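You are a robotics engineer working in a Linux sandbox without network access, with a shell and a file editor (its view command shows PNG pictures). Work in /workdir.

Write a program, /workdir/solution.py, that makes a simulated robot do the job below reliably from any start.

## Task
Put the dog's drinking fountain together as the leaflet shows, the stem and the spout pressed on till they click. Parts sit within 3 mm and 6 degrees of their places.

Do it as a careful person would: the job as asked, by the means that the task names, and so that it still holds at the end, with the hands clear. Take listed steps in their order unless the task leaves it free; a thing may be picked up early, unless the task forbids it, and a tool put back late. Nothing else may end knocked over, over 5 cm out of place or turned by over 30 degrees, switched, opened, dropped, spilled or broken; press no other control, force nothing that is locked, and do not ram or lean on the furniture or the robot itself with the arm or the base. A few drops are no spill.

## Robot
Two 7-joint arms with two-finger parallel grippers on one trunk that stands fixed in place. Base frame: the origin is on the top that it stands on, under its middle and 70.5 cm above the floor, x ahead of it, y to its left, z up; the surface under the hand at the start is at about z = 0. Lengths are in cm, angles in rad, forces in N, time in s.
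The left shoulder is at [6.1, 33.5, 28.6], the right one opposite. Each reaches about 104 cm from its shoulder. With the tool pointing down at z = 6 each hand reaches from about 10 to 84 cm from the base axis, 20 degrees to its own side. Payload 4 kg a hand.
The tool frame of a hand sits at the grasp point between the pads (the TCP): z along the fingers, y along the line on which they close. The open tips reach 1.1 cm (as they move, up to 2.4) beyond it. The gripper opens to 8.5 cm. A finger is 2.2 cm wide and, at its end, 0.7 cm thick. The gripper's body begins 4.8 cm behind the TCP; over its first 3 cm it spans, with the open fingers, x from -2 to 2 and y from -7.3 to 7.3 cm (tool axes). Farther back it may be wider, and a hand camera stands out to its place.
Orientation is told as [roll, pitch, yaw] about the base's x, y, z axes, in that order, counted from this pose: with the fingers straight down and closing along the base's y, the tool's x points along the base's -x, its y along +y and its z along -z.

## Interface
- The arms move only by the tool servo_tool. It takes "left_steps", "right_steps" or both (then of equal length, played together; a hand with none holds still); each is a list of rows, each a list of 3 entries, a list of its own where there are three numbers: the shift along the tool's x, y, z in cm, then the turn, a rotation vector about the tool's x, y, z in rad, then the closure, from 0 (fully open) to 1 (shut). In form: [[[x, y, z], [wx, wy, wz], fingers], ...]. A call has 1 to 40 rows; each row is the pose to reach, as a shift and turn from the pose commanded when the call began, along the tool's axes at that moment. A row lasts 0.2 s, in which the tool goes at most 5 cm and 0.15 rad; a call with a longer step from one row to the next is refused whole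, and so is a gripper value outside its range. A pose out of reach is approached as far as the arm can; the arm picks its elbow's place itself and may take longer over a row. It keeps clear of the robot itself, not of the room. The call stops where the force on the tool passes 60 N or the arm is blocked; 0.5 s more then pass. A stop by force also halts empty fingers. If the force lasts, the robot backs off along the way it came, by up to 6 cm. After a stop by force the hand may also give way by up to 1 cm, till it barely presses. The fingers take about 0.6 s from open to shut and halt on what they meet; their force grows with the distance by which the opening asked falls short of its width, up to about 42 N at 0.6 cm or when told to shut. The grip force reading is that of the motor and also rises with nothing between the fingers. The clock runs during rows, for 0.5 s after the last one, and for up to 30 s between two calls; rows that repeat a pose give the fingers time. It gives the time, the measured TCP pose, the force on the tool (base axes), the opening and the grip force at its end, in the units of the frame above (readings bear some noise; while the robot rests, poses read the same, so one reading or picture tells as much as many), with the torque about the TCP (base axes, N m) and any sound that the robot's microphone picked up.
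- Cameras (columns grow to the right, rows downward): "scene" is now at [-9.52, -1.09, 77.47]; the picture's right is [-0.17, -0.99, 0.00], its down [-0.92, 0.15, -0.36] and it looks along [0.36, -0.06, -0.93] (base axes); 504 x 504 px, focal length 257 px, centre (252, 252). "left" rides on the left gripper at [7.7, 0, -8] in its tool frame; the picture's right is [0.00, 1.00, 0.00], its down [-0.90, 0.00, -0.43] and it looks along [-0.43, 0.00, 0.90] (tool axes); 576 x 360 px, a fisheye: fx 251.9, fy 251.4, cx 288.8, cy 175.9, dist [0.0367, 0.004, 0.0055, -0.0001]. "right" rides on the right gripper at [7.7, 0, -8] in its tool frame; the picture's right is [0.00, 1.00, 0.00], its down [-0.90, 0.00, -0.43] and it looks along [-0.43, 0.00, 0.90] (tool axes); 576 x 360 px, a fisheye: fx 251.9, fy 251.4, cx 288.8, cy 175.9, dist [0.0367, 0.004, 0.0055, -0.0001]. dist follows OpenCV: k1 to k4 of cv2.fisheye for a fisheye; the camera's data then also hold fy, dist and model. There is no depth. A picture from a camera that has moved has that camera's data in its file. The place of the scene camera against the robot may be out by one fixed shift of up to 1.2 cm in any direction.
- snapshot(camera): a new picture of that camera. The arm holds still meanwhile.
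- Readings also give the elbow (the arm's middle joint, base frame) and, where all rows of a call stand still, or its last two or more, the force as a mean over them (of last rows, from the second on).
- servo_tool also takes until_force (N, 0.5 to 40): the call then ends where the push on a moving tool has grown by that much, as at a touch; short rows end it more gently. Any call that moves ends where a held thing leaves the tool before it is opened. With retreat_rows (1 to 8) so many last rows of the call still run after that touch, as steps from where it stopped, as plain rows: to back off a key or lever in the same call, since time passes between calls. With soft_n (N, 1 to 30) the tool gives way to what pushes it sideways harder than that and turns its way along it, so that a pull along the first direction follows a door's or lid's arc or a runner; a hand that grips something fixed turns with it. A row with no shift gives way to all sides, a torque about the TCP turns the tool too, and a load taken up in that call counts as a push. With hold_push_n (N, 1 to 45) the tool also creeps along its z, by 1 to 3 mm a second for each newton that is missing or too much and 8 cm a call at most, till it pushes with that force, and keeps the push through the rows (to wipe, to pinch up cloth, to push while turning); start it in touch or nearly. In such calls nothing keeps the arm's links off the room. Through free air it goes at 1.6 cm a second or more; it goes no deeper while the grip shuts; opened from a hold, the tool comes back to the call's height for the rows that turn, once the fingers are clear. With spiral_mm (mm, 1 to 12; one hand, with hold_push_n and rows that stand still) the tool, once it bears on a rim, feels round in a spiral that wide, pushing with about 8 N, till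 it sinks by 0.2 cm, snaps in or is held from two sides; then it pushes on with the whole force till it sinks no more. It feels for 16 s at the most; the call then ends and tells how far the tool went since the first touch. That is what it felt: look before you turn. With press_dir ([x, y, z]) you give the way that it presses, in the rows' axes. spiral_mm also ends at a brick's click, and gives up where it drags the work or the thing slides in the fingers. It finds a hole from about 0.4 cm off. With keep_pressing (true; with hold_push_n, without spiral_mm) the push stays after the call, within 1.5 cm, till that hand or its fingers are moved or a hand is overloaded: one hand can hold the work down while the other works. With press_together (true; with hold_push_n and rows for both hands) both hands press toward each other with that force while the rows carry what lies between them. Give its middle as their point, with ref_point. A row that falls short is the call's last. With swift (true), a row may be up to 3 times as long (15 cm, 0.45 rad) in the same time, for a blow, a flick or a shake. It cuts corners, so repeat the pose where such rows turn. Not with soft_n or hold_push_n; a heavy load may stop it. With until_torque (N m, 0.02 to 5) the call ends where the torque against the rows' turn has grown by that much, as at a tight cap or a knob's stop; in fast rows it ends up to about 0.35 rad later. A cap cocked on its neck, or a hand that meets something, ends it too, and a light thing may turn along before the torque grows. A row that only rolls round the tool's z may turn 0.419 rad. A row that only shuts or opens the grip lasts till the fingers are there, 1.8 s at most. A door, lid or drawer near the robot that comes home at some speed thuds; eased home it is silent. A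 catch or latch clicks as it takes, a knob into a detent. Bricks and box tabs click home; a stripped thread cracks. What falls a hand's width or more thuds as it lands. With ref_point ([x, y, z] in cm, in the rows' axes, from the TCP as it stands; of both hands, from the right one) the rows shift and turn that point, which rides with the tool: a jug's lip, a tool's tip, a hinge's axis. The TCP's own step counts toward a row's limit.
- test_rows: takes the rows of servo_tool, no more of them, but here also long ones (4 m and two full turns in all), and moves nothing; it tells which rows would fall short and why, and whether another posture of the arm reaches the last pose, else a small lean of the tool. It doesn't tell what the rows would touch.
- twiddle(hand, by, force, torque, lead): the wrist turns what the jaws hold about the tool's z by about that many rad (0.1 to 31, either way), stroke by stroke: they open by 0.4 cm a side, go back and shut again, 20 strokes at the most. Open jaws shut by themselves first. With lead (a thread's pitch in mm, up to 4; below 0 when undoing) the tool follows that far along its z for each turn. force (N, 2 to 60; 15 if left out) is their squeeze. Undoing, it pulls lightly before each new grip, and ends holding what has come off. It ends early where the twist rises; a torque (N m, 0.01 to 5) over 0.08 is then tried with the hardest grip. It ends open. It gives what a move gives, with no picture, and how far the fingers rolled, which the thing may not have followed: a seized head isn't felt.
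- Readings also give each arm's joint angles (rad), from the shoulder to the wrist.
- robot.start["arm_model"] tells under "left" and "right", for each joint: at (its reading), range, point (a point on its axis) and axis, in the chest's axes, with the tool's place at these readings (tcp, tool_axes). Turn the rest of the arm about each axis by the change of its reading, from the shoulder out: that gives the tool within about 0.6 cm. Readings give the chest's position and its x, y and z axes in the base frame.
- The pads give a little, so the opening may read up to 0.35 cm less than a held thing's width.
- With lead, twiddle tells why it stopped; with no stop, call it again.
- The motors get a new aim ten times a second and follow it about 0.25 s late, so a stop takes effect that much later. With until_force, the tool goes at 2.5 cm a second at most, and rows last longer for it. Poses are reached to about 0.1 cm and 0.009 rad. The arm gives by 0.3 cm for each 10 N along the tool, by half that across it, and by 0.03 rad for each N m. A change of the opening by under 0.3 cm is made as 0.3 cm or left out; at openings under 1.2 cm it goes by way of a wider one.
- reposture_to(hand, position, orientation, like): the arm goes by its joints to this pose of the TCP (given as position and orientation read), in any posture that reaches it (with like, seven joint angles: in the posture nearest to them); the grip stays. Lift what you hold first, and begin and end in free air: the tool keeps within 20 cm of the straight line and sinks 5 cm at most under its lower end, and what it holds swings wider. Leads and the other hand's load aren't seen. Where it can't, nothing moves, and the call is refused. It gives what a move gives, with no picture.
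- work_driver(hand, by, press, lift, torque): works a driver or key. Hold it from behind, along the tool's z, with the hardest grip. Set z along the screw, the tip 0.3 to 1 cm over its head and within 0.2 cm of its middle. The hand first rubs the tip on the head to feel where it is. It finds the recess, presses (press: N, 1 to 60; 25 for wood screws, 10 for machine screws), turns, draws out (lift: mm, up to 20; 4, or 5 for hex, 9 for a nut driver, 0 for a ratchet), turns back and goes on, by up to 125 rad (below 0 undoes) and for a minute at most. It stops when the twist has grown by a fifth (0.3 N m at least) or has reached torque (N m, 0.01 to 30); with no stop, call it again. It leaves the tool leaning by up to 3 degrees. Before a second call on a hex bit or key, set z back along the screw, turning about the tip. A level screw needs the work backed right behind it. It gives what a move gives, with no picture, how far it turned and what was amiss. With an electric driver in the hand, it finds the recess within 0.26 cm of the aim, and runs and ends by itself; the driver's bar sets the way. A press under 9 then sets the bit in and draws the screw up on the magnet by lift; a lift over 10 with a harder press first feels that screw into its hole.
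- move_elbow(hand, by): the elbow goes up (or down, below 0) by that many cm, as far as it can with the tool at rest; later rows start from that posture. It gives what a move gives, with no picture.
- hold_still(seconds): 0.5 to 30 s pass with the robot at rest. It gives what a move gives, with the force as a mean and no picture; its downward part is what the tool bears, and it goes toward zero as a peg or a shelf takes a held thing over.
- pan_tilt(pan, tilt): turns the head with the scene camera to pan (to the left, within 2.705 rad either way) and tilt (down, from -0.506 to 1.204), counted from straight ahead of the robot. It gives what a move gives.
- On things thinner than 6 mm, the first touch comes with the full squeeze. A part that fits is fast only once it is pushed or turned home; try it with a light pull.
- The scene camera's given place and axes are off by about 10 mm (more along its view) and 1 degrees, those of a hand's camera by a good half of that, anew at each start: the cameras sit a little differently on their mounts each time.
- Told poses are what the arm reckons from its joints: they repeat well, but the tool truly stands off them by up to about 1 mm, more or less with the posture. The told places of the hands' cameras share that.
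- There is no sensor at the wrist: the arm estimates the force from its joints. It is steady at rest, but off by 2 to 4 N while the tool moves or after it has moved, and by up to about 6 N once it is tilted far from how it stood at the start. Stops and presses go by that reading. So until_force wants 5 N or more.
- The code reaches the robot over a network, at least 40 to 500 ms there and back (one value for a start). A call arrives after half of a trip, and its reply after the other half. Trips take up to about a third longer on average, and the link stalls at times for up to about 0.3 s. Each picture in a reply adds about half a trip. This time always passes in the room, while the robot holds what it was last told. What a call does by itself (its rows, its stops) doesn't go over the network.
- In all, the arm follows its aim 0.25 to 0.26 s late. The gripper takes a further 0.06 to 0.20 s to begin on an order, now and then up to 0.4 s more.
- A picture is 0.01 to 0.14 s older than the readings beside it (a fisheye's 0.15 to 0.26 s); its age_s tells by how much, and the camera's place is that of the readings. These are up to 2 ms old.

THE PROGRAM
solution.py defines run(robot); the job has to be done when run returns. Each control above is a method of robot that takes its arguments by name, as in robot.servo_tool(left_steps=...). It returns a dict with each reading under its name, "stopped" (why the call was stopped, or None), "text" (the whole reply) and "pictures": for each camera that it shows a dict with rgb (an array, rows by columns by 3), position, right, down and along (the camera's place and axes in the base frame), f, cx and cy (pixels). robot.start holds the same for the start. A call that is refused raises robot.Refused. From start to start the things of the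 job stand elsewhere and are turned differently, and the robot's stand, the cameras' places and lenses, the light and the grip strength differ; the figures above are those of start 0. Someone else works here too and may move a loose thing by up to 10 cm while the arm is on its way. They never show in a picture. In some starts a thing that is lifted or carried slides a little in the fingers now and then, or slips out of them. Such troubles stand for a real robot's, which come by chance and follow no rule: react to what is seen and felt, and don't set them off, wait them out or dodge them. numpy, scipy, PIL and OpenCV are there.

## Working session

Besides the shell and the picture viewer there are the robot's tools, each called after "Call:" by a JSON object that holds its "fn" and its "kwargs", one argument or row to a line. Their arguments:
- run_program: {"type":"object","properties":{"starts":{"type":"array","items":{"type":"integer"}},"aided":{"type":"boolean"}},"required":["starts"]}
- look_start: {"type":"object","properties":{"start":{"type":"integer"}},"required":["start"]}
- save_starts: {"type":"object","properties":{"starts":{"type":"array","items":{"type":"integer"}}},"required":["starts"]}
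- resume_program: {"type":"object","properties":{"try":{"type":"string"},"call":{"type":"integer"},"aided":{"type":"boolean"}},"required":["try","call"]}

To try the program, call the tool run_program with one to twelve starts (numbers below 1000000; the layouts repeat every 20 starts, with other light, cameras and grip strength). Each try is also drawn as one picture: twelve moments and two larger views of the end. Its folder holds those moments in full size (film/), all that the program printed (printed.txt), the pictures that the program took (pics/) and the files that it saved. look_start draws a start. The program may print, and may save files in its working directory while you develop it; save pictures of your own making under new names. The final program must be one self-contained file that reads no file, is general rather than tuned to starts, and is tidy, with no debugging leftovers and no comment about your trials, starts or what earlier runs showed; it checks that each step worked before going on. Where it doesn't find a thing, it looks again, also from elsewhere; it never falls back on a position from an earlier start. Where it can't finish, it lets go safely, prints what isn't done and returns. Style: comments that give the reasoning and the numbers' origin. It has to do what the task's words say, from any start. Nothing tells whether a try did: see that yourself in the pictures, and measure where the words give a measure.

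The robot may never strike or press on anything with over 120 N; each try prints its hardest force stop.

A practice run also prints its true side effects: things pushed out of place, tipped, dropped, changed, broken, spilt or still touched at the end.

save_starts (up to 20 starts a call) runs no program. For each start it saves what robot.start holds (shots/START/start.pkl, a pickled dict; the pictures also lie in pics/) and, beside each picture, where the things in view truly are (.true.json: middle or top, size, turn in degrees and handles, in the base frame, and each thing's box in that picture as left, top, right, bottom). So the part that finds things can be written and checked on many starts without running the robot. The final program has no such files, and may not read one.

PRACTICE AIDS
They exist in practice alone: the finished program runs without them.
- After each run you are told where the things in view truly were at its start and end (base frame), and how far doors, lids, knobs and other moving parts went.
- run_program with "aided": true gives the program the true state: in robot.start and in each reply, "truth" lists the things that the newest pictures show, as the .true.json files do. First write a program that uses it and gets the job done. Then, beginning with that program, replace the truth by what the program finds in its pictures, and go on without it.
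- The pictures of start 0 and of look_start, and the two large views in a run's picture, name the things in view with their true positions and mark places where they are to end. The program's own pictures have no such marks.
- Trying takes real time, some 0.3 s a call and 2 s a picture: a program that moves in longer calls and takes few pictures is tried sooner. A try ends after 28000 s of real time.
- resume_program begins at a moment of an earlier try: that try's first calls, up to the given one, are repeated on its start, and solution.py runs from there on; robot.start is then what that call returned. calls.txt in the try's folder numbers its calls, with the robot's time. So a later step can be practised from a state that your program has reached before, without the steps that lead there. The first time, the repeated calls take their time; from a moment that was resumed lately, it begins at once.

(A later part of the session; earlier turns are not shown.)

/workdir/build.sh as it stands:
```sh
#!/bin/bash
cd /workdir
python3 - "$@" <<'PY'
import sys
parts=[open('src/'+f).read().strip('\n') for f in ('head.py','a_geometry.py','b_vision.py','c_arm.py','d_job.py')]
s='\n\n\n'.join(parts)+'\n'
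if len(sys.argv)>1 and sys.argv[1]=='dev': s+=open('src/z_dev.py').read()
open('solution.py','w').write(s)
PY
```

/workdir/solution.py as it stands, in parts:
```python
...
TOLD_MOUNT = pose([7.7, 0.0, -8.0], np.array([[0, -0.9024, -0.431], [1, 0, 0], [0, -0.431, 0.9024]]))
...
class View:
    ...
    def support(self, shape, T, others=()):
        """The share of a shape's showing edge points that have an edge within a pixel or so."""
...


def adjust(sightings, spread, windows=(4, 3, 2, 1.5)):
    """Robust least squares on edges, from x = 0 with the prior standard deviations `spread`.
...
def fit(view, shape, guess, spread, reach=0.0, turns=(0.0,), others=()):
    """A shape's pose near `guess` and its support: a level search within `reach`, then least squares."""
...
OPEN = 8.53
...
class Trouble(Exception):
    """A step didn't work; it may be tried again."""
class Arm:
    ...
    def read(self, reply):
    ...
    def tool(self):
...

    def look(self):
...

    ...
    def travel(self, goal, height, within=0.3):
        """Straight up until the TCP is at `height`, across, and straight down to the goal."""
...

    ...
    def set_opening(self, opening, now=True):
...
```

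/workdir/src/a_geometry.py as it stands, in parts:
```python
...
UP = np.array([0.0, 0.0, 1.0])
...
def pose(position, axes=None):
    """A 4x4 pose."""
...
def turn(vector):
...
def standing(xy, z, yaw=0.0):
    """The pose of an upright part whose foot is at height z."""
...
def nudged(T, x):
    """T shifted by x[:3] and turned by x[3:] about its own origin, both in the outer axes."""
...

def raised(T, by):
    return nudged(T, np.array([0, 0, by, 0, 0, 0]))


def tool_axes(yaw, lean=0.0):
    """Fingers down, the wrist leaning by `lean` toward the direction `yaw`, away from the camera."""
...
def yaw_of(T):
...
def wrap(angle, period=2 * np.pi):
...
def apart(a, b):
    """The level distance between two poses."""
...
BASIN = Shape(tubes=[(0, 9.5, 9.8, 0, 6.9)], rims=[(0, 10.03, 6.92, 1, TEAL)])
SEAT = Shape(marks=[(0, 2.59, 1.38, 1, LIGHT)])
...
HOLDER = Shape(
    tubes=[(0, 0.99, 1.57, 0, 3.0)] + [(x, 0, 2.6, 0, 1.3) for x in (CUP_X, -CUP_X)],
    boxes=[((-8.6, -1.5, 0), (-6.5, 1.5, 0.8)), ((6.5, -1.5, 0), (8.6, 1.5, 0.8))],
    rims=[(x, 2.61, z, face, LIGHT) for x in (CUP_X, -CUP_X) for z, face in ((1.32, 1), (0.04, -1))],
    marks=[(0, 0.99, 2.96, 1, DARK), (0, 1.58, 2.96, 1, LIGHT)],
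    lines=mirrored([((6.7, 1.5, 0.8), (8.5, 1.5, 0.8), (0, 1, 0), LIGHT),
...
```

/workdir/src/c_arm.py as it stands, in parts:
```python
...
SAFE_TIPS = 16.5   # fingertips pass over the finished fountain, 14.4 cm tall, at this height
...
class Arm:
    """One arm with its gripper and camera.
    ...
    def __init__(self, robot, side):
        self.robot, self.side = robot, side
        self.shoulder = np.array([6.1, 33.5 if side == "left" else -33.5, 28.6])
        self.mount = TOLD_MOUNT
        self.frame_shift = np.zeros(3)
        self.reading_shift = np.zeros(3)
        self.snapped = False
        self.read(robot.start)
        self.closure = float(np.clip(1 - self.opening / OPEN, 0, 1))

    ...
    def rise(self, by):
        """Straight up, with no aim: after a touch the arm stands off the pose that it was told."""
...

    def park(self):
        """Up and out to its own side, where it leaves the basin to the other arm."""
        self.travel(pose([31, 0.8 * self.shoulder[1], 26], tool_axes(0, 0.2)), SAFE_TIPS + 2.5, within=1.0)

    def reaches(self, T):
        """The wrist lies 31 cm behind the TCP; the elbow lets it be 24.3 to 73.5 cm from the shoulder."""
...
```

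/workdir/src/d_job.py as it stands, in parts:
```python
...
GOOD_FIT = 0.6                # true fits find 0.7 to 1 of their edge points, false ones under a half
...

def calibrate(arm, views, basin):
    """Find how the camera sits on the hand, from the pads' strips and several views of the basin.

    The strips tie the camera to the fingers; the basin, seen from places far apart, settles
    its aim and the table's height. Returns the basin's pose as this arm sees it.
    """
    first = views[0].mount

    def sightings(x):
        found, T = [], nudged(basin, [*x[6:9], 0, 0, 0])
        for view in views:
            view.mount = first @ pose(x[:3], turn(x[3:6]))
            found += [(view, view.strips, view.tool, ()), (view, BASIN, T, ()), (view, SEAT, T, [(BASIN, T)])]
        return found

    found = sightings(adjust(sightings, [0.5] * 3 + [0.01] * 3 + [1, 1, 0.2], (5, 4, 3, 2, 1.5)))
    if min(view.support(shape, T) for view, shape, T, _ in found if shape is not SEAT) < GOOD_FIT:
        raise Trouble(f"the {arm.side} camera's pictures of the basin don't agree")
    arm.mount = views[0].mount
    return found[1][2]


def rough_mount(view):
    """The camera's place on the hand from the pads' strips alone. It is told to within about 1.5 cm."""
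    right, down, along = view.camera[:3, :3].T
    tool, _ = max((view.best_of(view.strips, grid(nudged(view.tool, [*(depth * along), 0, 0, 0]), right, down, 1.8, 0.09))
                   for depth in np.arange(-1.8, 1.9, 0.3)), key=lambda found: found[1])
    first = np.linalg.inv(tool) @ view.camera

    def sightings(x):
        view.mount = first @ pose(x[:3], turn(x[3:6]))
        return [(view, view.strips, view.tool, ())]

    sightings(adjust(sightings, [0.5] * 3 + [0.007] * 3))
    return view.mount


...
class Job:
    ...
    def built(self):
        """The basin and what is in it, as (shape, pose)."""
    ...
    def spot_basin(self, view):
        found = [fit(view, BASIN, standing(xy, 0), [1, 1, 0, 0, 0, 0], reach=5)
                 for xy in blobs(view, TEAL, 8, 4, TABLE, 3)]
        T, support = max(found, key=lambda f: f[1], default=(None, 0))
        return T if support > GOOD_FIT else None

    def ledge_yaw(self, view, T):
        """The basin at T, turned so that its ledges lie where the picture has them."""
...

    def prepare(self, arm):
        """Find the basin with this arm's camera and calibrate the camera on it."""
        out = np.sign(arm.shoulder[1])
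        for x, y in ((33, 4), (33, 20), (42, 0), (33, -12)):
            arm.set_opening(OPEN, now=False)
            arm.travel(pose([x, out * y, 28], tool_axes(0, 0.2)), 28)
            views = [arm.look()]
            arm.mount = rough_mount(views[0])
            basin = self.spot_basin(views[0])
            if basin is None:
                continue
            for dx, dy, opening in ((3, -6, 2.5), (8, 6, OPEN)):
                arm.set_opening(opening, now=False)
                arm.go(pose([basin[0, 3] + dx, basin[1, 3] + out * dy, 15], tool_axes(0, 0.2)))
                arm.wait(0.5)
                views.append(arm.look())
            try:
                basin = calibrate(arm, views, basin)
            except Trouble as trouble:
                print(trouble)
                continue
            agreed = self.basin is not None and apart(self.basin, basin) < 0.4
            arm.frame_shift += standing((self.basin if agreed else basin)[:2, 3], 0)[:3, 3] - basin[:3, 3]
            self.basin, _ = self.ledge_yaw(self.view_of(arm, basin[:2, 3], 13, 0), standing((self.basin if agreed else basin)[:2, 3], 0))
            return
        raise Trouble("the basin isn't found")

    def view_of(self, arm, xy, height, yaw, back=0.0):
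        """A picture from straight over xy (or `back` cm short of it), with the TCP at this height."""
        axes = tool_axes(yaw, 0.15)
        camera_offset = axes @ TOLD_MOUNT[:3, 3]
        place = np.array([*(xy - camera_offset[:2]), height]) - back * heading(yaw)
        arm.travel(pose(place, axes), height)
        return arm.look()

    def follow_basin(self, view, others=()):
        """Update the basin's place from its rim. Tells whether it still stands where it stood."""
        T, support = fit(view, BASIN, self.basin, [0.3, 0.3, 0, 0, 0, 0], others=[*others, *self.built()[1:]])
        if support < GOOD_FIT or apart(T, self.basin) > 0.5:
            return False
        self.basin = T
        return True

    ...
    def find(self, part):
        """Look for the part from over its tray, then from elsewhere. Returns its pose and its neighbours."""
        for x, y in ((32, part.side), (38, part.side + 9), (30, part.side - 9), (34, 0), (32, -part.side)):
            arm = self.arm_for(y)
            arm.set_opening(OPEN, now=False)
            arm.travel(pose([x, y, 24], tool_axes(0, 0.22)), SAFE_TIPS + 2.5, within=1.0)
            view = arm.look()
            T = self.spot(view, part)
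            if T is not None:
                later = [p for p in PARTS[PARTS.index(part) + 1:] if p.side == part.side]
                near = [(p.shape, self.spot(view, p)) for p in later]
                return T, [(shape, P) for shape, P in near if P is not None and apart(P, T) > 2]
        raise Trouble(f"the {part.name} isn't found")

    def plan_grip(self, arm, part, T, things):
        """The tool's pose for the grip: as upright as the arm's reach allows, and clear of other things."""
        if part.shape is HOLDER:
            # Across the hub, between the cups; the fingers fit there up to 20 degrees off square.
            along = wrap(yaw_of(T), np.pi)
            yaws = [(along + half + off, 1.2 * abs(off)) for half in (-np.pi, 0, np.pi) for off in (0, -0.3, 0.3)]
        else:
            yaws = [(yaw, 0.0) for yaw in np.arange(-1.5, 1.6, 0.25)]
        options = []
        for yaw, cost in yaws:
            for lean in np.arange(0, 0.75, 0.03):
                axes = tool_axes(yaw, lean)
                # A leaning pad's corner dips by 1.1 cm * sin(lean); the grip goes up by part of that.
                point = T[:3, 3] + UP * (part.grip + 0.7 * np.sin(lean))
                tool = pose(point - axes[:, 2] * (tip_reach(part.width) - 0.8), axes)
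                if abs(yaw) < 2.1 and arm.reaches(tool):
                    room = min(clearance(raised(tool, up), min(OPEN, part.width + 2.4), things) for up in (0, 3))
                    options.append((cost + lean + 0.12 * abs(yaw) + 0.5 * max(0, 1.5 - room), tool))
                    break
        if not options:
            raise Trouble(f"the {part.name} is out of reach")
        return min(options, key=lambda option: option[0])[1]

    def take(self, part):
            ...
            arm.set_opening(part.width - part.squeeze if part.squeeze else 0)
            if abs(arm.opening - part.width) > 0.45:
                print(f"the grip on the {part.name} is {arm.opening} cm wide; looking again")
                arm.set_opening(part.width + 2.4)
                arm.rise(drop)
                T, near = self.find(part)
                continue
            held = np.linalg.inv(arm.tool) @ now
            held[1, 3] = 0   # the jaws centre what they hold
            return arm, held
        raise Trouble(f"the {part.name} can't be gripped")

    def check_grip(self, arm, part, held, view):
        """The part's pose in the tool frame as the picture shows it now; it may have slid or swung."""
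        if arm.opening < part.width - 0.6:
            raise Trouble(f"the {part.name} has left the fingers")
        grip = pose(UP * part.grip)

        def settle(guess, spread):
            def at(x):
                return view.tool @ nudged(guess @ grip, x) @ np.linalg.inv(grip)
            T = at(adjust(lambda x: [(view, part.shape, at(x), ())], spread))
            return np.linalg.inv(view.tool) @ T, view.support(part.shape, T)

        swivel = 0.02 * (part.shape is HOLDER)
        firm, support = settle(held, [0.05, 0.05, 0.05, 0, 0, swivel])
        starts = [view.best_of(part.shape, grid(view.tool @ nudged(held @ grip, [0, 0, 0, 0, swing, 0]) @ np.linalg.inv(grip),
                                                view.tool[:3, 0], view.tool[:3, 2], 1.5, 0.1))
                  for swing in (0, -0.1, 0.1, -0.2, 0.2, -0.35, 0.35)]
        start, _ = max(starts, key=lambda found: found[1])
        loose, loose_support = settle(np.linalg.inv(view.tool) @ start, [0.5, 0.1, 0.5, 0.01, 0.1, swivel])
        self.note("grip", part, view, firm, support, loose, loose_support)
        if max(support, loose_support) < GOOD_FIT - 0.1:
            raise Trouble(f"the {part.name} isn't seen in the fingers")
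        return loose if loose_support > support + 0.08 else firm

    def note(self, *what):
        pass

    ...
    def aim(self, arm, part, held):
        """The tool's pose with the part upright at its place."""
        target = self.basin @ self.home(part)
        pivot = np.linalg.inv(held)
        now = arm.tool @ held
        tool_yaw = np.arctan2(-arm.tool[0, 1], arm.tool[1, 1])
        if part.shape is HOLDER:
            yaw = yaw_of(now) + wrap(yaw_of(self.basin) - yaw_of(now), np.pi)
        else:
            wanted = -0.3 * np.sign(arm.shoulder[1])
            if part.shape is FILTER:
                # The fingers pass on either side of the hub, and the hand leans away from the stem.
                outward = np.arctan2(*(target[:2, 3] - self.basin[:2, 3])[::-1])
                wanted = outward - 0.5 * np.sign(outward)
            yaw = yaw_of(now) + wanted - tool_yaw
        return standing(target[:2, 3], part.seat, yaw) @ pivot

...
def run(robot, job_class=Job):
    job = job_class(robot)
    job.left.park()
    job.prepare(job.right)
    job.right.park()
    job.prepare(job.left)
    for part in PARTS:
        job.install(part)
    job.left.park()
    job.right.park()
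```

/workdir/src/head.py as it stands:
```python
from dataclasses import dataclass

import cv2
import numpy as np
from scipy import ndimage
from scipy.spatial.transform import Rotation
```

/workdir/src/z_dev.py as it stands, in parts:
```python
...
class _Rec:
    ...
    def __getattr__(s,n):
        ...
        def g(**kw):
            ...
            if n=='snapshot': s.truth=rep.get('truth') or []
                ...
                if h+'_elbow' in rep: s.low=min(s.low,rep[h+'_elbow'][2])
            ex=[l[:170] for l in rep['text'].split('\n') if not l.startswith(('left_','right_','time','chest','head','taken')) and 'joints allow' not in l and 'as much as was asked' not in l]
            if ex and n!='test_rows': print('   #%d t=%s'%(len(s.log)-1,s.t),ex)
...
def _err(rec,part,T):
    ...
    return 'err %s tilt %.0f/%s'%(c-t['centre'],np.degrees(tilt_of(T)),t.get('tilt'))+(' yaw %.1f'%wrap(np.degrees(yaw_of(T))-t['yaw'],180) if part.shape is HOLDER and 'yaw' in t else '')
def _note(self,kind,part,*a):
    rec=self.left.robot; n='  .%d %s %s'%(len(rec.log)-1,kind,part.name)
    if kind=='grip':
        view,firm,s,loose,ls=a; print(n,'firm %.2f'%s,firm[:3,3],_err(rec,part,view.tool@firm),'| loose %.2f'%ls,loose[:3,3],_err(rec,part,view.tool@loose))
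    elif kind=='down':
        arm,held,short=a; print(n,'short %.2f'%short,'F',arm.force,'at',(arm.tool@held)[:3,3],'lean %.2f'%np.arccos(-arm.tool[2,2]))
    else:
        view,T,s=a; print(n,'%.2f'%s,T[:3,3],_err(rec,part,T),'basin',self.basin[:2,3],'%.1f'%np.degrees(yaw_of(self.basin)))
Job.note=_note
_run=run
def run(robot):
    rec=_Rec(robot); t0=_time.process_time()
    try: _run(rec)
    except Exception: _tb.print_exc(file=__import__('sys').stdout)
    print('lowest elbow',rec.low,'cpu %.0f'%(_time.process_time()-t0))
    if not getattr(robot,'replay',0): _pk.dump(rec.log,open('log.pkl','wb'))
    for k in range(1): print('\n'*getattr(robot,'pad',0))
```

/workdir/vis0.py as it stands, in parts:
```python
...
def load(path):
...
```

View /workdir/v/a.png

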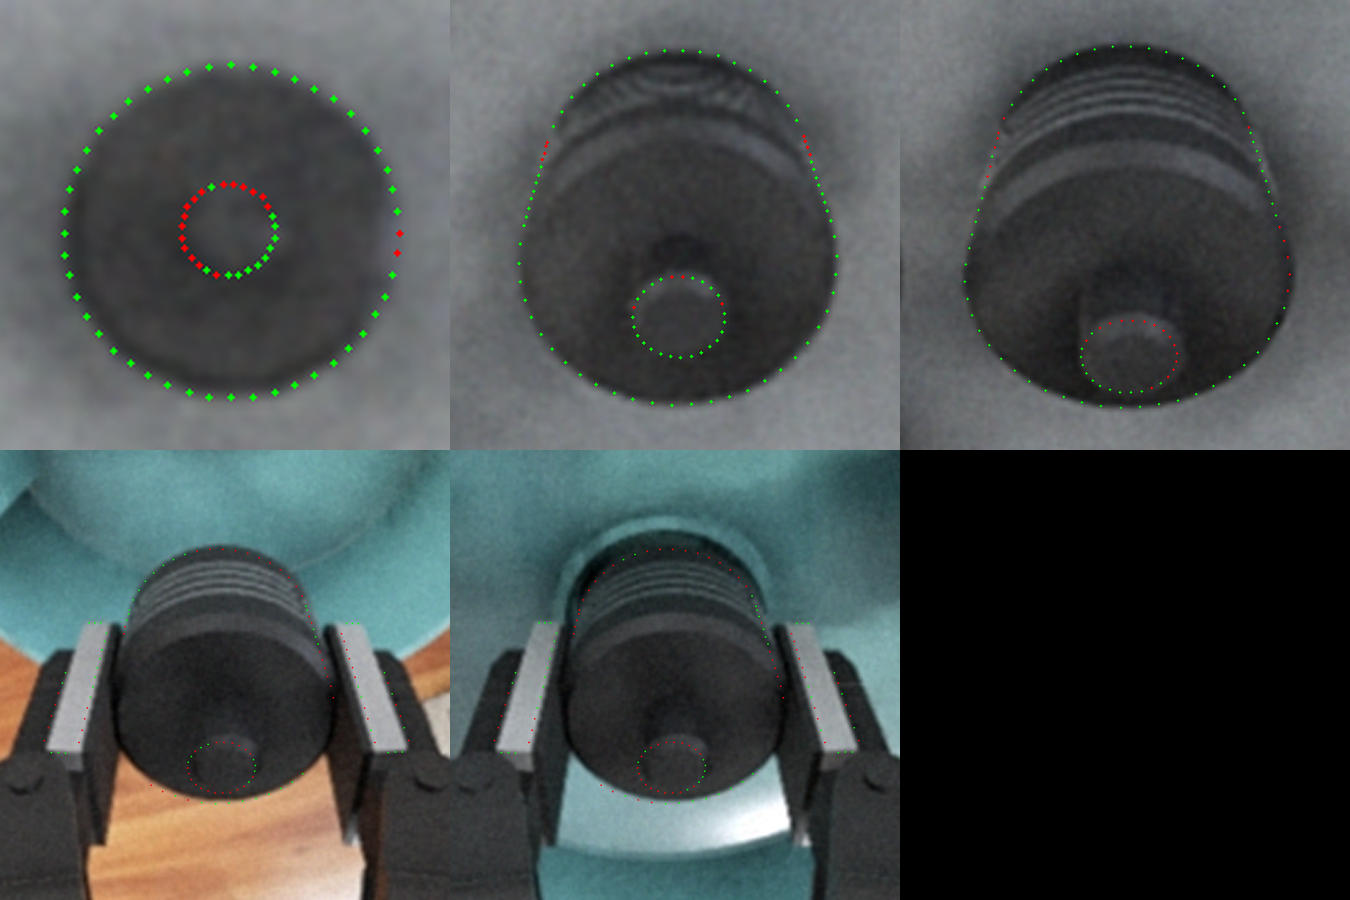

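```bash
cd /workdir && df -h . | tail -1 && nproc && python3 - <<'E'
s=open('src/d_job.py').read()
a=s.index('def calibrate'); b=s.index('def rough_mount')
s=s[:a]+'''def calibrate(views, basin):
    """Find how the camera sits on the hand, from the pads' strips and several views of the basin.

    The strips tie the camera to the fingers; the basin, seen from places far apart, settles
    its aim and the table's height. Each view may be off by the arm's own millimetre.
    Returns the basin's pose as this arm sees it, or None if the views don't agree.
    """
    first = views[0].mount

    def sightings(x):
        found = []
        for view, own in zip(views, x[9:].reshape(-1, 3)):
            view.mount = first @ pose(x[:3], turn(x[3:6]))
            T = shifted(basin, x[6:9] + own)
            found += [(view, view.strips, view.tool, ()), (view, BASIN, T, ()), (view, SEAT, T, [(BASIN, T)])]
        return found

    x = adjust(sightings, [0.5] * 3 + [0.01] * 3 + [1, 1, 0.3] + [0.06] * 3 * len(views), (10, 8, 6, 4, 3, 2, 1.5))
    agree = all(view.support(shape, T) > GOOD_FIT for view, shape, T, _ in sightings(x) if shape is not SEAT)
    return shifted(basin, x[6:9]) if agree else None


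'''+s[b:]
s=s.replace("fit(view, BASIN, standing(xy, 0), [1, 1, 0, 0, 0, 0], reach=5)","fit(view, BASIN, standing(xy, 0), [1, 1, 0.5, 0, 0, 0], reach=5)")
a=s.index('    def prepare'); b=s.index('    def view_of')
s=s[:a]+'''    def prepare(self, arm):
        """Find the basin with this arm's camera and calibrate the camera on it."""
        out = np.sign(arm.shoulder[1])
        for x, y in ((33, 4), (33, 18), (40, 4), (33, -10)):
            arm.set_opening(OPEN, now=False)
            arm.travel(pose([x, out * y, 28], tool_axes(0, 0.2)), 28, within=1.0)
            views = [arm.look()]
            arm.mount = rough_mount(views[0])
            basin = self.spot_basin(views[0])
            if basin is None:
                continue
            for height, yaw, opening in ((26, 0.7 * out, 2.5), (17, -0.9 * out, OPEN), (14, 0, OPEN)):
                arm.set_opening(opening, now=False)
                views.append(self.view_of(arm, basin[:2, 3], height, yaw))
            basin = calibrate(views, basin)
            self.note("calib", None, arm, views, basin)
            if basin is not None:
                arm.mount = views[0].mount
                arm.frame_shift[2] -= basin[2, 3]
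                views[-1].tool[2, 3] -= basin[2, 3]
                self.basin, _ = self.ledge_yaw(views[-1], standing(basin[:2, 3], 0))
                return
        raise Trouble("the basin isn't found")

'''+s[b:]
s=s.replace('''        T, support = fit(view, BASIN, self.basin, [0.3, 0.3, 0, 0, 0, 0], others=[*others, *self.built()[1:]])
        if support < GOOD_FIT or apart(T, self.basin) > 0.5:''','''        T, support = fit(view, BASIN, self.basin, [0.3, 0.3, 0.1, 0, 0, 0], 0.8, others=[*others, *self.built()[1:]])
        self.note("basin", None, view, T, support)
        if support < GOOD_FIT or apart(T, self.basin) > 0.8:''')
s=s.replace('''            return False
        self.basin = T
''','''            return False
        self.basin = standing(T[:2, 3], 0, yaw_of(T))
''')
a=s.index('        grip = pose(UP * part.grip)'); b=s.index('    def note(')
s=s[:a]+'''        def sightings(x):
            across = view.tool[:3, 1] * x[0]
            T = shifted(view.tool @ held, across + UP * x[1] + view.tool[:3, 0] * x[2])
            return [(view, part.shape, nudged(T, [0, 0, 0, 0, 0, x[3]]), ()), (view, view.strips, shifted(view.tool, across), ())]

        T = sightings(adjust(sightings, [0.1, 0.2, 0.03, 0.02 * (part.shape is HOLDER)], (6, 4, 3, 2, 1.5)))[0][2]
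        self.note("grip", part, view, T, view.support(part.shape, T))
        return np.linalg.inv(view.tool) @ T

'''+s[b:]
s=s.replace("            held[1, 3] = 0   # the jaws centre what they hold\n","            held[1, 3] = 0   # the jaws centre what they hold\n            self.note('pregrip', part, view, now, support)\n            self.check_grip(arm, part, held, arm.look())\n")
open('src/d_job.py','w').write(s)
s=open('src/a_geometry.py').read()
s=s.replace('''def raised(T, by):
    return nudged(T, np.array([0, 0, by, 0, 0, 0]))
''','''def shifted(T, by):
    return pose(T[:3, 3] + by, T[:3, :3])


def raised(T, by):
    return shifted(T, UP * by)
''')
open('src/a_geometry.py','w').write(s)
s=open('src/z_dev.py').read()
a=s.index('def _note')
s=s[:a]+'''def _note(self,kind,part,*a):
    rec=self.left.robot; n='  .%d %s %s'%(len(rec.log)-1,kind,part.name if part else '')
    if kind=='calib':
        arm,views,b=a; d=np.linalg.inv(TOLD_MOUNT)@views[0].mount
        print(n,arm.side,d[:3,3],(Rotation.from_matrix(d[:3,:3]).as_rotvec()*1000).round(),None if b is None else b[:3,3],[t['centre'] for t in rec.truth if t['name']=='fountain basin'])
    elif kind=='basin':
        view,T,s=a; L=[t for t in rec.truth if t['name']=='fountain basin']
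        print(n,'%.2f'%s,T[:3,3],*(('err',T[:2,3]-L[0]['centre'][:2],'yaw %.1f'%wrap(np.degrees(yaw_of(T))-L[0]['yaw'],180)) if L else ()))
    elif kind=='down':
        arm,held,short=a; print(n,'short %.2f'%short,'F',arm.force,'at',(arm.tool@held)[:3,3],'lean %.2f'%np.arccos(-arm.tool[2,2]))
    else:
        view,T,s=a; print(n,'%.2f'%s,(np.linalg.inv(view.tool)@T if 'grip' in kind else T)[:3,3],_err(rec,part,T))
Job.note=_note
_run=run
def run(robot):
    rec=_Rec(robot); t0=_time.process_time()
    try: _run(rec)
    except Exception: _tb.print_exc(file=__import__('sys').stdout)
    print('lowest elbow',rec.low,'cpu %.0f'%(_time.process_time()-t0),'t',rec.t)
    if 'REPLAY' not in globals(): _pk.dump(rec.log,open('log.pkl','wb'))
    print('\\n'*3000+'.')
'''
open('src/z_dev.py','w').write(s)
E
./build.sh dev; python3 -c "import ast;ast.parse(open('/workdir/solution.py').read())"
```

```text
/dev/vda        252G  1.5G   80G   2% /
2
```

Call:
{"fn": "run_program", "kwargs": {
  "starts": [1],
  "aided": true
}}

```text
start 1: the program ran to its end; ended at 10 s after 6 calls; force stops 0; side effects: none; picture: runs/008_start1/film.png
truly, at the start (base frame, cm): fountain basin middle [28.0, -7.7, 3.5], turned -91.0 degrees; fountain pump middle [25.5, 23.0, 2.7], turned -86.0 degrees; foam sleeve middle [24.8, 32.5, 1.6], turned -86.0 degrees; filter holder middle [34.9, 29.7, 1.9], turned -86.0 degrees; drinking dish middle [29.5, -46.8, 1.7], turned -79.0 degrees; carbon filter middle [22.4, -33.4, 1.5], turned -79.0 degrees; carbon filter middle [31.2, -31.7, 1.5], turned -79.0 degrees; riser stem middle [26.0, 15.1, 4.7], turned -86.0 degrees; fountain spout middle [36.0, 15.2, 2.0], turned -86.0 degrees; coffee dripper middle [50.7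, -67.8, 15.9], turned 170.0 degrees; fountain leaflet middle [54.0, 18.0, 13.3], turned -90.0 degrees; coffee carafe middle [50.4, -67.7, 5.8], turned 170.0 degrees; coffee pad middle [40.0, -62.5, 1.8], turned 0.0 degrees; filter tray middle [28.5, -41.9, 0.6], turned -79.0 degrees; coffee pad middle [40.0, -62.5, 0.6], turned 0.0 degrees; coffee mill crank middle [29.0, -78.7, 19.8], turned to 0.0 degrees (shut 0.0, open 360.0)
truly, at the end (base frame, cm): fountain basin middle [28.0, -7.7, 3.5], turned -91.0 degrees; fountain pump middle [25.5, 23.0, 2.7], turned -86.0 degrees; foam sleeve middle [24.8, 32.5, 1.6], turned -86.0 degrees; filter holder middle [34.9, 29.7, 1.9], turned -86.0 degrees; drinking dish middle [29.5, -46.8, 1.7], turned -79.0 degrees; carbon filter middle [22.4, -33.4, 1.5], turned -79.0 degrees; carbon filter middle [31.2, -31.7, 1.5], turned -79.0 degrees; riser stem middle [26.0, 15.1, 4.7], turned -86.0 degrees; fountain spout middle [36.0, 15.2, 2.0], turned -86.0 degrees; pump tray middle [30.3, 25.4, 1.2], turned -86.0 degrees; fountain leaflet middle [54.0, 18.0, 13.3], turned -90.0 degrees; filter tray middle [28.5, -41.9, 0.6], turned -79.0 degrees
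truly, parts that move: coffee mill crank turns from 0 (shut) to 360 (open) degrees: 0 at the start, 0 to 0 on the way, 0 at the end



























































































































































































































































































































































































































































































































































































































































































































































































































































































































































































































































































































































































































































































































































































































































































































































































































































































































































































































































































































































































































































































































































































































































































































































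






































































































































































































































.
```

```bash
cd /workdir && grep -v '^$' runs/008_start1/printed.txt | cut -c1-250; ls runs/008_start1; python3 - <<'E'
s=open('src/z_dev.py').read()
a=s.index('def run(robot)')
s=s[:a]+'''def run(robot):
    import sys,contextlib,io
    rec=_Rec(robot); t0=_time.process_time(); buf=io.StringIO()
    with contextlib.redirect_stdout(sys.stdout if 'REPLAY' in globals() else buf):
        try: _run(rec)
        except Exception: _tb.print_exc(file=sys.stdout)
        print('lowest elbow',rec.low,'cpu %.0f'%(_time.process_time()-t0),'t',rec.t)
    if 'REPLAY' in globals(): return
    _pk.dump(rec.log,open('log.pkl','wb')); open('dev.txt','w').write(buf.getvalue())
    print('\\n'.join([l[:160] for l in buf.getvalue().split('\\n') if l and not l.startswith(' ')][-12:]))
'''
open('src/z_dev.py','w').write(s)
E
```

```text
   #4 t=8.7 ['right hand out of reach, approached as far as the arm can: row 5 (row 5: joint 6, 7 at its end (1 is at the shoulder); short by 0.5 cm and 0.052 rad)']
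   #5 t=9.7 ['right hand out of reach, approached as far as the arm can: row 2 (row 2: joint 6, 7 at its end (1 is at the shoulder); short by 0.9 cm and 0.122 rad)']
   #6 t=10.5 ['right hand out of reach, approached as far as the arm can: row 1 (row 1: joint 6, 7 at its end (1 is at the shoulder); short by 0.6 cm and 0.105 rad)']
Traceback (most recent call last):
  File "solution.py", line 941, in run
    try: _run(rec)
         ~~~~^^^^^
  File "solution.py", line 893, in run
    job.prepare(job.right)
    ~~~~~~~~~~~^^^^^^^^^^^
  File "solution.py", line 652, in prepare
    views.append(self.view_of(arm, basin[:2, 3], height, yaw))
                 ~~~~~~~~~~~~^^^^^^^^^^^^^^^^^^^^^^^^^^^^^^^^
  File "solution.py", line 668, in view_of
    arm.travel(pose(place, axes), height)
    ~~~~~~~~~~^^^^^^^^^^^^^^^^^^^^^^^^^^^
  File "solution.py", line 488, in travel
    self.go(*corners, goal, within=within)
    ~~~~~~~^^^^^^^^^^^^^^^^^^^^^^^^^^^^^^^
  File "solution.py", line 483, in go
    raise Trouble(f"the {self.side} arm falls {off:.1f} cm short")
<run_path>.Trouble: the right arm falls 0.6 cm short
lowest elbow 47.09 cpu 1 t 10.5
.
calls.txt
film
film.png
log.pkl
pics
printed.txt
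solution.py
```

```bash
cd /workdir && python3 - <<'E'
import pickle,numpy as np
np.set_printoptions(precision=2,suppress=True,linewidth=200)
L=pickle.load(open('runs/008_start1/log.pkl','rb'))
m=L[0][2]['arm_model']
for s in ('left','right'):
    print(s,m[s] if not isinstance(m[s],dict) else {k:v for k,v in m[s].items() if k!='joints'})
    for j in m[s].get('joints',[]): print('  ',j)
for n,kw,r in L:
    if 'right_position' in r: print(n,r['right_position'],r['right_orientation'],r['right_joint angles'],r['right_elbow'])
print(L[3][2].keys())
E
```

```text
left {'at': [0.48922, 0.46443, -0.26634, 1.08245, 0.11886, 1.60832, 2.41588], 'range': [[-3.05433, 3.05433], [-2.19911, 2.19911], [-3.05433, 3.05433], [0.03491, 2.53073], [-3.05433, 3.05433], [-2.04204, 2.04204], [-3.05433, 3.05433]], 'point': [[6.0, 33.0, -12.83], [6.25, 33.47, 0.0], [14.87, 29.61, 18.81], [22.76, 24.71, 37.7], [37.94, 10.44, 38.56], [45.86, 3.41, 38.97], [45.86, 3.4, 22.22]], 'axis': [[0.0, 0.0, -1.0], [0.47, 0.8827, 0.0], [0.3953, -0.2105, 0.8941], [0.6612, 0.7409, -0.1179], [0.7486, -0.662, 0.0379], [0.6624, 0.7491, 0.0007], [0.0008, 0.0002, -1.0]], 'slides': [False, False, False, False, False, False, False], 'tcp': [45.88, 3.41, 8.02], 'tool_axes': [[-1.0, -0.0016, -0.0008], [-0.0016, 1.0, 0.0002], [0.0008, 0.0002, -1.0]]}
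right {'at': [0.53058, 0.45885, 1.24285, 1.43414, -0.43319, 1.55003, -2.45498], 'range': [[-3.05433, 3.05433], [-2.19911, 2.19911], [-3.05433, 3.05433], [0.03491, 2.53073], [-3.05433, 3.05433], [-2.04204, 2.04204], [-3.05433, 3.05433]], 'point': [[6.0, -33.0, -12.83], [6.27, -33.46, 0.0], [14.63, -29.3, 18.86], [23.03, -24.13, 37.46], [39.52, -36.89, 36.79], [47.72, -43.59, 36.59], [47.76, -43.58, 19.84]], 'axis': [[0.0, 0.0, 1.0], [-0.506, 0.8625, 0.0], [-0.3821, -0.2242, -0.8965], [0.5691, 0.7073, -0.4194], [-0.7734, 0.6336, 0.0191], [0.6338, 0.7735, 0.0004], [-0.0015, 0.0008, 1.0]], 'slides': [False, False, False, False, False, False, False], 'tcp': [47.78, -43.59, 5.64], 'tool_axes': [[-1.0, -0.0003, -0.0015], [-0.0003, 1.0, -0.0008], [0.0015, -0.0008, -1.0]]}
start [47.8, -43.6, 34.22] [0.0, -0.001, 0.0] [0.531, 0.459, 1.243, 1.435, -0.433, 1.55, -2.456] [23.01, -24.12, 65.98]
servo_tool [47.8, -43.59, 34.21] [0.0, -0.001, 0.0] [0.531, 0.459, 1.243, 1.435, -0.433, 1.55, -2.456] [23.01, -24.12, 65.98]
servo_tool [32.91, -4.02, 27.96] [-0.005, 0.199, -0.004] [1.557, 0.817, 1.655, 1.576, -0.794, 1.827, -3.065] [7.71, -1.91, 56.88]
servo_tool [32.89, -10.08, 26.46] [0.007, 0.161, -0.529] [1.445, 1.089, 2.093, 1.817, -0.935, 2.053, -3.06] [12.19, 4.1, 47.59]
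servo_tool [32.82, -11.02, 26.08] [0.004, 0.16, -0.574] [1.431, 1.089, 2.098, 1.845, -0.925, 2.042, -3.065] [12.7, 3.97, 47.6]
servo_tool [32.8, -11.25, 26.03] [0.007, 0.157, -0.588] [1.426, 1.103, 2.117, 1.855, -0.929, 2.051, -3.058] [12.89, 4.19, 47.09]
dict_keys(['stopped', 'text', 'taken', 'truth', 'pictures'])
```

```bash
cd /workdir && python3 - <<'E'
import pickle,numpy as np
for k in range(20):
    r=pickle.load(open(f'shots/{k}/start.pkl','rb'))
    print(k,*[f"{np.round(r[s+'_position']).astype(int).tolist()} {np.round(r[s+'_joint angles'],1).tolist()} e{np.round(r[s+'_elbow']).astype(int).tolist()} |" for s in ('left','right')])
E
grep -n "yaw\|pick(\|place(" runs/005*/solution.py runs/006*/solution.py | grep -v "def \|R=ori\|return" | cut -c1-170 | tail -24
```

```text
0 [44, 12, 29] [0.1, 0.4, -0.5, 1.5, 0.2, 1.3, 2.5] e[22, 32, 68] | [45, -30, 31] [-0.8, 0.6, -1.5, 1.6, 0.6, 1.5, 2.4] e[22, -51, 63] |
1 [46, 3, 37] [0.5, 0.5, -0.3, 1.1, 0.1, 1.6, 2.4] e[23, 25, 66] | [48, -44, 34] [0.5, 0.5, 1.2, 1.4, -0.4, 1.6, -2.5] e[23, -24, 66] |
2 [43, 16, 36] [-0.1, 0.3, -0.7, 1.4, 0.2, 1.5, 2.5] e[18, 35, 69] | [47, -28, 34] [-0.7, 0.6, -1.4, 1.5, 0.5, 1.6, 2.5] e[22, -48, 65] |
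3 [36, 11, 35] [0.3, 0.2, -0.4, 1.5, 0.1, 1.4, 2.4] e[13, 32, 70] | [38, -26, 35] [2.1, -0.5, 1.3, 1.7, 0.5, 1.6, 2.3] e[18, -50, 65] |
4 [45, 12, 32] [0.0, 0.4, -0.7, 1.4, 0.3, 1.4, 2.4] e[22, 33, 67] | [47, -28, 36] [-0.7, 0.5, -1.3, 1.4, 0.5, 1.6, 2.5] e[21, -46, 66] |
5 [46, 4, 37] [0.5, 0.4, -0.2, 1.1, 0.1, 1.6, 2.5] e[22, 24, 67] | [46, -30, 36] [-0.8, 0.5, -1.4, 1.4, 0.5, 1.6, 2.5] e[20, -48, 66] |
6 [46, 0, 37] [0.7, 0.5, 0.1, 1.0, -0.0, 1.6, 2.5] e[22, 20, 65] | [47, -61, 28] [-0.3, 0.5, 0.4, 1.3, -0.2, 1.4, -2.4] e[25, -40, 66] |
7 [54, 3, 30] [0.4, 0.7, -0.3, 0.9, 0.2, 1.5, 2.5] e[30, 23, 62] | [35, -30, 36] [1.9, -0.6, 1.1, 1.8, 0.5, 1.6, 2.3] e[14, -54, 64] |
8 [46, 4, 37] [0.6, 0.4, -0.1, 1.1, 0.0, 1.6, 2.5] e[21, 24, 67] | [37, -28, 33] [2.0, -0.5, 1.3, 1.8, 0.5, 1.5, 2.3] e[15, -51, 65] |
9 [45, 8, 32] [0.3, 0.4, -0.5, 1.3, 0.2, 1.4, 2.4] e[22, 29, 67] | [40, -22, 36] [-0.7, 0.5, -1.5, 1.5, 0.5, 1.6, 2.3] e[20, -46, 66] |
10 [46, -3, 37] [0.8, 0.6, 0.1, 0.9, -0.1, 1.7, 2.4] e[22, 18, 64] | [49, -47, 32] [0.3, 0.4, 0.9, 1.4, -0.3, 1.5, -2.5] e[23, -29, 67] |
11 [54, 3, 30] [0.4, 0.7, -0.3, 1.0, 0.2, 1.5, 2.5] e[30, 23, 62] | [54, -46, 29] [0.3, 0.6, 0.9, 1.3, -0.4, 1.4, -2.5] e[28, -28, 64] |
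12 [37, 8, 32] [0.5, 0.2, -0.3, 1.6, 0.1, 1.4, 2.4] e[15, 29, 70] | [38, -26, 34] [2.1, -0.5, 1.3, 1.7, 0.5, 1.6, 2.3] e[18, -50, 65] |
13 [46, 6, 37] [0.4, 0.4, -0.3, 1.2, 0.1, 1.6, 2.4] e[22, 27, 67] | [46, -36, 27] [0.7, 0.3, 1.0, 1.7, -0.3, 1.2, -2.7] e[18, -25, 68] |
14 [54, 3, 30] [0.4, 0.7, -0.3, 0.9, 0.2, 1.6, 2.5] e[30, 22, 62] | [37, -39, 33] [1.8, -0.7, 1.2, 1.8, 0.7, 1.7, 2.4] e[14, -60, 60] |
15 [46, 2, 37] [0.6, 0.5, -0.2, 1.0, 0.1, 1.6, 2.4] e[23, 23, 66] | [38, -27, 33] [2.1, -0.6, 1.3, 1.8, 0.5, 1.5, 2.3] e[18, -51, 65] |
16 [46, 5, 37] [0.5, 0.4, -0.2, 1.1, 0.1, 1.6, 2.5] e[21, 25, 67] | [48, -35, 31] [0.8, 0.5, 1.3, 1.6, -0.5, 1.5, -2.6] e[21, -19, 65] |
17 [45, 7, 37] [0.4, 0.4, -0.2, 1.2, 0.1, 1.6, 2.5] e[21, 27, 67] | [37, -27, 34] [2.1, -0.6, 1.3, 1.8, 0.5, 1.6, 2.3] e[17, -51, 65] |
18 [46, 2, 37] [0.6, 0.5, -0.1, 1.1, 0.0, 1.6, 2.5] e[22, 22, 66] | [48, -36, 27] [0.7, 0.4, 1.1, 1.6, -0.4, 1.3, -2.6] e[21, -22, 66] |
19 [46, 4, 37] [0.5, 0.4, -0.2, 1.1, 0.1, 1.6, 2.5] e[22, 24, 67] | [38, -26, 34] [2.1, -0.5, 1.3, 1.7, 0.5, 1.6, 2.3] e[18, -50, 65] |
runs/005_start0/solution.py:30:            for t in s.T[n]: print('   ',n,t['centre'],t.get('size'),'yaw',t.get('yaw'),'tilt',t.get('tilt'),t.get('foot_top_z'))
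runs/005_start0/solution.py:53:    n='fountain pump'; G=pick(b,h,n,xy(n),3.0,4.0,-0.3); place(b,h,n,xy('fountain basin'),0.4,1.4,4.0,-0.3,G); leave(b,h,n,4.0)
runs/005_start0/solution.py:54:    n='foam sleeve'; G=pick(b,h,n,xy(n),2.0,5.8,0,squeeze=0.35); place(b,h,n,xy('fountain pump'),1.4,5.0,5.8,-0.3,G); leave(b,h,n,5.8)
runs/005_start0/solution.py:55:    n='riser stem'; G=pick(b,h,n,xy(n),4.2,1.85,-0.5,t=0); place(b,h,n,xy('fountain pump'),3.6,5.0,1.85,-0.5,G)
runs/005_start0/solution.py:60:    n='filter holder'; yw=np.radians(b.T[n][0]['yaw']); yb=np.radians(b.T['fountain basin'][0]['yaw'])
runs/005_start0/solution.py:61:    G=pick(b,h,n,xy(n),2.5,3.15,yw); place(b,h,n,xy('riser stem'),4.6,12.2,3.15,yb,G); leave(b,h,n,3.15)
runs/006_start0/solution.py:34:            for t in s.T[n]: print('   ',n,t['centre'],t.get('size'),'yaw',t.get('yaw'),'tilt',t.get('tilt'),t.get('foot_top_z'))
runs/006_start0/solution.py:60:    n='filter holder'; yw=np.radians(b.T[n][0]['yaw']); yb=np.radians(b.T['fountain basin'][0]['yaw'])
runs/006_start0/solution.py:61:    G=pick(b,h,n,xy(n),2.6,3.15,yw); yb+=yw-np.radians(b.T[n][0]['yaw']); place(b,h,n,xy('riser stem'),4.4,12.7,3.15,yb,G); leave(b,h,n,3.1
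runs/006_start0/solution.py:63:    h='right'; hub=xy(n); yb=np.radians(b.T[n][0]['yaw']); ax=np.array([np.cos(yb),np.sin(yb)])
runs/006_start0/solution.py:66:    for k,(s,yaw) in enumerate(((-1,yb+np.pi-0.6),(1,yb+0.9))):
runs/006_start0/solution.py:68:        G=pick(b,h,n,c,2.4,4.2,0,d=0.5); place(b,h,n,hub+s*4.2*ax,4.8,6.4,4.2,yaw,G); leave(b,h,n,4.2)
runs/006_start0/solution.py:70:    n='drinking dish'; G=pick(b,h,n,xy(n),2.2,3.2,0); b.move(h,[38,-7,22]); b.snap(h); place(b,h,n,xy('riser stem'),7.4,12.7,3.2,0.3,G); le
runs/006_start0/solution.py:72:    h='left'; b.snap(h); n='fountain spout'; G=pick(b,h,n,xy(n),2.3,4.4,-0.3,t=0); place(b,h,n,xy('riser stem'),10.5,12.7,4.4,-0.3,G)
```

```bash
cd /workdir && python3 - <<'E'
s=open('src/c_arm.py').read()
s=s.replace('''        self.shoulder = np.array([6.1, 33.5 if side == "left" else -33.5, 28.6])
''','''        self.out = 1 if side == "left" else -1   # the sign of y on its own side
        self.shoulder = np.array([6.1, 33.5 * self.out, 28.6])
''')
a=s.index('    def park')
s=s[:a]+'''    def unwind(self):
        """Into the posture with the elbow outward, in which the wrist's range covers the whole job."""
        self.rise(max(35 - self.tool[2, 3], 0))
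        self.set_opening(OPEN, now=False)
        like = [-0.6, 0.6, -1.2, 1.6, 0.6, 1.6, 2.2]
        self.read(self.robot.reposture_to(hand=self.side, position=[38, 30 * self.out, 32],
                                          orientation=[0, 0, 0.3 * self.out], like=like))

    def park(self):
        """Up and out to its own side, where it leaves the basin to the other arm."""
        self.travel(pose([32, 28 * self.out, 26], tool_axes(0.3 * self.out, 0.2)), SAFE_TIPS + 2.5, within=1.0)

    def strain(self, T):
        """How far the elbow has to swing outward from its highest place for a pose; inf if out of reach.

        From the arm's model: the links are 42.1, 31.4 and 31 cm long, the elbow lets the wrist be
        24.3 to 73.5 cm from the shoulder, the wrist bends by 2.04 rad, and the hand's roll ends
        0.09 rad before the camera faces the elbow. Each limit is given some margin here.
        """
        wrist = T[:3, 3] - 31 * T[:3, 2]
        span = np.linalg.norm(wrist - self.shoulder)
        if 25.6 < span < 71:
            axis = (wrist - self.shoulder) / span
            along = (42.1 ** 2 - 31.4 ** 2 + span ** 2) / (2 * span)
            top = UP - axis * axis[2]
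            top *= np.sqrt(42.1 ** 2 - along ** 2) / np.linalg.norm(top)
            for swing in np.arange(0, 0.9, 0.1):
                elbow = self.shoulder + axis * along + turn(-self.out * swing * axis) @ top
                x, y, z = (elbow - wrist) @ T[:3, :3] / 31.4
                if np.arccos(-z) < 1.95 and (self.out * np.arctan2(y, x) - 0.25) % (2 * np.pi) < 4:
                    return swing
        return np.inf
'''
open('src/c_arm.py','w').write(s)
s=open('src/d_job.py').read()
s=s.replace("        out = np.sign(arm.shoulder[1])\n","        out = arm.out\n")
s=s.replace("((26, 0.7 * out, 2.5), (17, -0.9 * out, OPEN), (14, 0, OPEN))","((24, 1.4 * out, 2.5), (14, 0, OPEN))")
s=s.replace("arm.travel(pose([x, out * y, 28], tool_axes(0, 0.2)), 28, within=1.0)","arm.travel(pose([x, out * y, 26], tool_axes(0, 0.2)), 26, within=1.0)")
s=s.replace("arm.travel(pose([x, y, 24], tool_axes(0, 0.22))","arm.travel(pose([x, y, 24], tool_axes(0.3 * arm.out, 0.22))")
s=s.replace("if abs(yaw) < 2.1 and arm.reaches(tool):","strain = max(arm.strain(tool), arm.strain(raised(tool, 15)))\n                if abs(yaw) < 2.1 and strain < np.inf:")
s=s.replace("cost + lean + 0.12 * abs(yaw) +","cost + lean + 0.3 * strain + 0.1 * abs(yaw) +")
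s=s.replace("wanted = -0.3 * np.sign(arm.shoulder[1])","wanted = 0.0")
s=s.replace("    job.left.park()\n    job.prepare(job.right)","    job.left.unwind()\n    job.right.unwind()\n    job.prepare(job.right)")
open('src/d_job.py','w').write(s)
s=open('src/z_dev.py').read()
s=s.replace("            ex=[l[:170]","            if n=='reposture_to': print('   repost',s.t,kw['hand'],rep[kw['hand']+'_joint angles'],rep[kw['hand']+'_elbow'])\n            ex=[l[:170]")
open('src/z_dev.py','w').write(s)
E
cat > t5.py <<'E'
from dev import *
class R: start=pickle.load(open('shots/0/start.pkl','rb'))
for s in ('left','right'):
    a=Arm(R,s); print(s,a.strain(a.tool))
    for nm,p,l in (('park',[32,28*a.out,26],.2),('tray',[32,24 if s=='left' else -38,24],.22),('tray2',[38,33 if s=='left' else -47,24],.22),('b26',[33,4*a.out,26],.2),('b26',[33,-10*a.out,26],.2),('b24',[28,-8,24],.15),('b5',[24,-15,5],0),('b5',[24,-2,5],0),('b5',[31,-15,15],0),('nr',[19,26*a.out,4],.4),('nr',[24,45*a.out,4],.3),('nr',[24,45*a.out,19],.3)):
        print(' ',nm,p,[float(round(a.strain(pose(p,tool_axes(y*a.out,l))),1)) for y in (-2,-1.5,-1,-.5,0,.3,.6,1,1.5,2)])
E
python3 t5.py; ./build.sh dev
```

```text
left 0.0
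  park [32, 28, 26] [inf, inf, inf, 0.6, 0.1, 0.0, 0.0, 0.0, 0.0, 0.0]
  tray [32, 24, 24] [inf, inf, inf, 0.4, 0.0, 0.0, 0.0, 0.0, 0.0, 0.0]
  tray2 [38, 33, 24] [inf, inf, inf, 0.8, 0.3, 0.1, 0.0, 0.0, 0.0, 0.0]
  b26 [33, 4, 26] [inf, inf, 0.6, 0.0, 0.0, 0.0, 0.0, 0.0, 0.0, 0.0]
  b26 [33, -10, 26] [inf, inf, 0.5, 0.0, 0.0, 0.0, 0.0, 0.0, 0.0, 0.0]
  b24 [28, -8, 24] [inf, inf, 0.3, 0.0, 0.0, 0.0, 0.0, 0.0, 0.0, 0.0]
  b5 [24, -15, 5] [inf, 0.6, 0.1, 0.0, 0.0, 0.0, 0.0, 0.0, 0.0, 0.0]
  b5 [24, -2, 5] [inf, 0.5, 0.1, 0.0, 0.0, 0.0, 0.0, 0.0, 0.0, 0.0]
  b5 [31, -15, 15] [inf, inf, 0.2, 0.0, 0.0, 0.0, 0.0, 0.0, 0.0, 0.0]
  nr [19, 26, 4] [inf, inf, 0.2, 0.2, 0.1, inf, inf, inf, inf, inf]
  nr [24, 45, 4] [inf, inf, inf, 0.4, 0.3, 0.2, 0.2, 0.1, 0.0, inf]
  nr [24, 45, 19] [inf, inf, inf, inf, 0.6, 0.4, 0.3, 0.1, 0.0, 0.0]
right 0.2
  park [32, -28, 26] [inf, inf, inf, 0.6, 0.1, 0.0, 0.0, 0.0, 0.0, 0.0]
  tray [32, -38, 24] [inf, inf, inf, inf, 0.4, 0.2, 0.0, 0.0, 0.0, 0.0]
  tray2 [38, -47, 24] [0.0, inf, inf, inf, 0.7, 0.4, 0.2, 0.0, 0.0, 0.0]
  b26 [33, -4, 26] [inf, inf, 0.6, 0.0, 0.0, 0.0, 0.0, 0.0, 0.0, 0.0]
  b26 [33, 10, 26] [inf, inf, 0.5, 0.0, 0.0, 0.0, 0.0, 0.0, 0.0, 0.0]
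  b24 [28, -8, 24] [inf, inf, 0.4, 0.0, 0.0, 0.0, 0.0, 0.0, 0.0, 0.0]
  b5 [24, -15, 5] [inf, 0.4, 0.2, 0.0, 0.0, 0.0, 0.0, 0.0, 0.0, 0.0]
  b5 [24, -2, 5] [inf, 0.4, 0.1, 0.0, 0.0, 0.0, 0.0, 0.0, 0.0, 0.0]
  b5 [31, -15, 15] [inf, inf, 0.5, 0.1, 0.0, 0.0, 0.0, 0.0, 0.0, 0.0]
  nr [19, -26, 4] [inf, inf, 0.2, 0.2, 0.1, inf, inf, inf, inf, inf]
  nr [24, -45, 4] [inf, inf, inf, 0.4, 0.3, 0.2, 0.2, 0.1, 0.0, inf]
  nr [24, -45, 19] [inf, inf, inf, inf, 0.6, 0.4, 0.3, 0.1, 0.0, 0.0]
```

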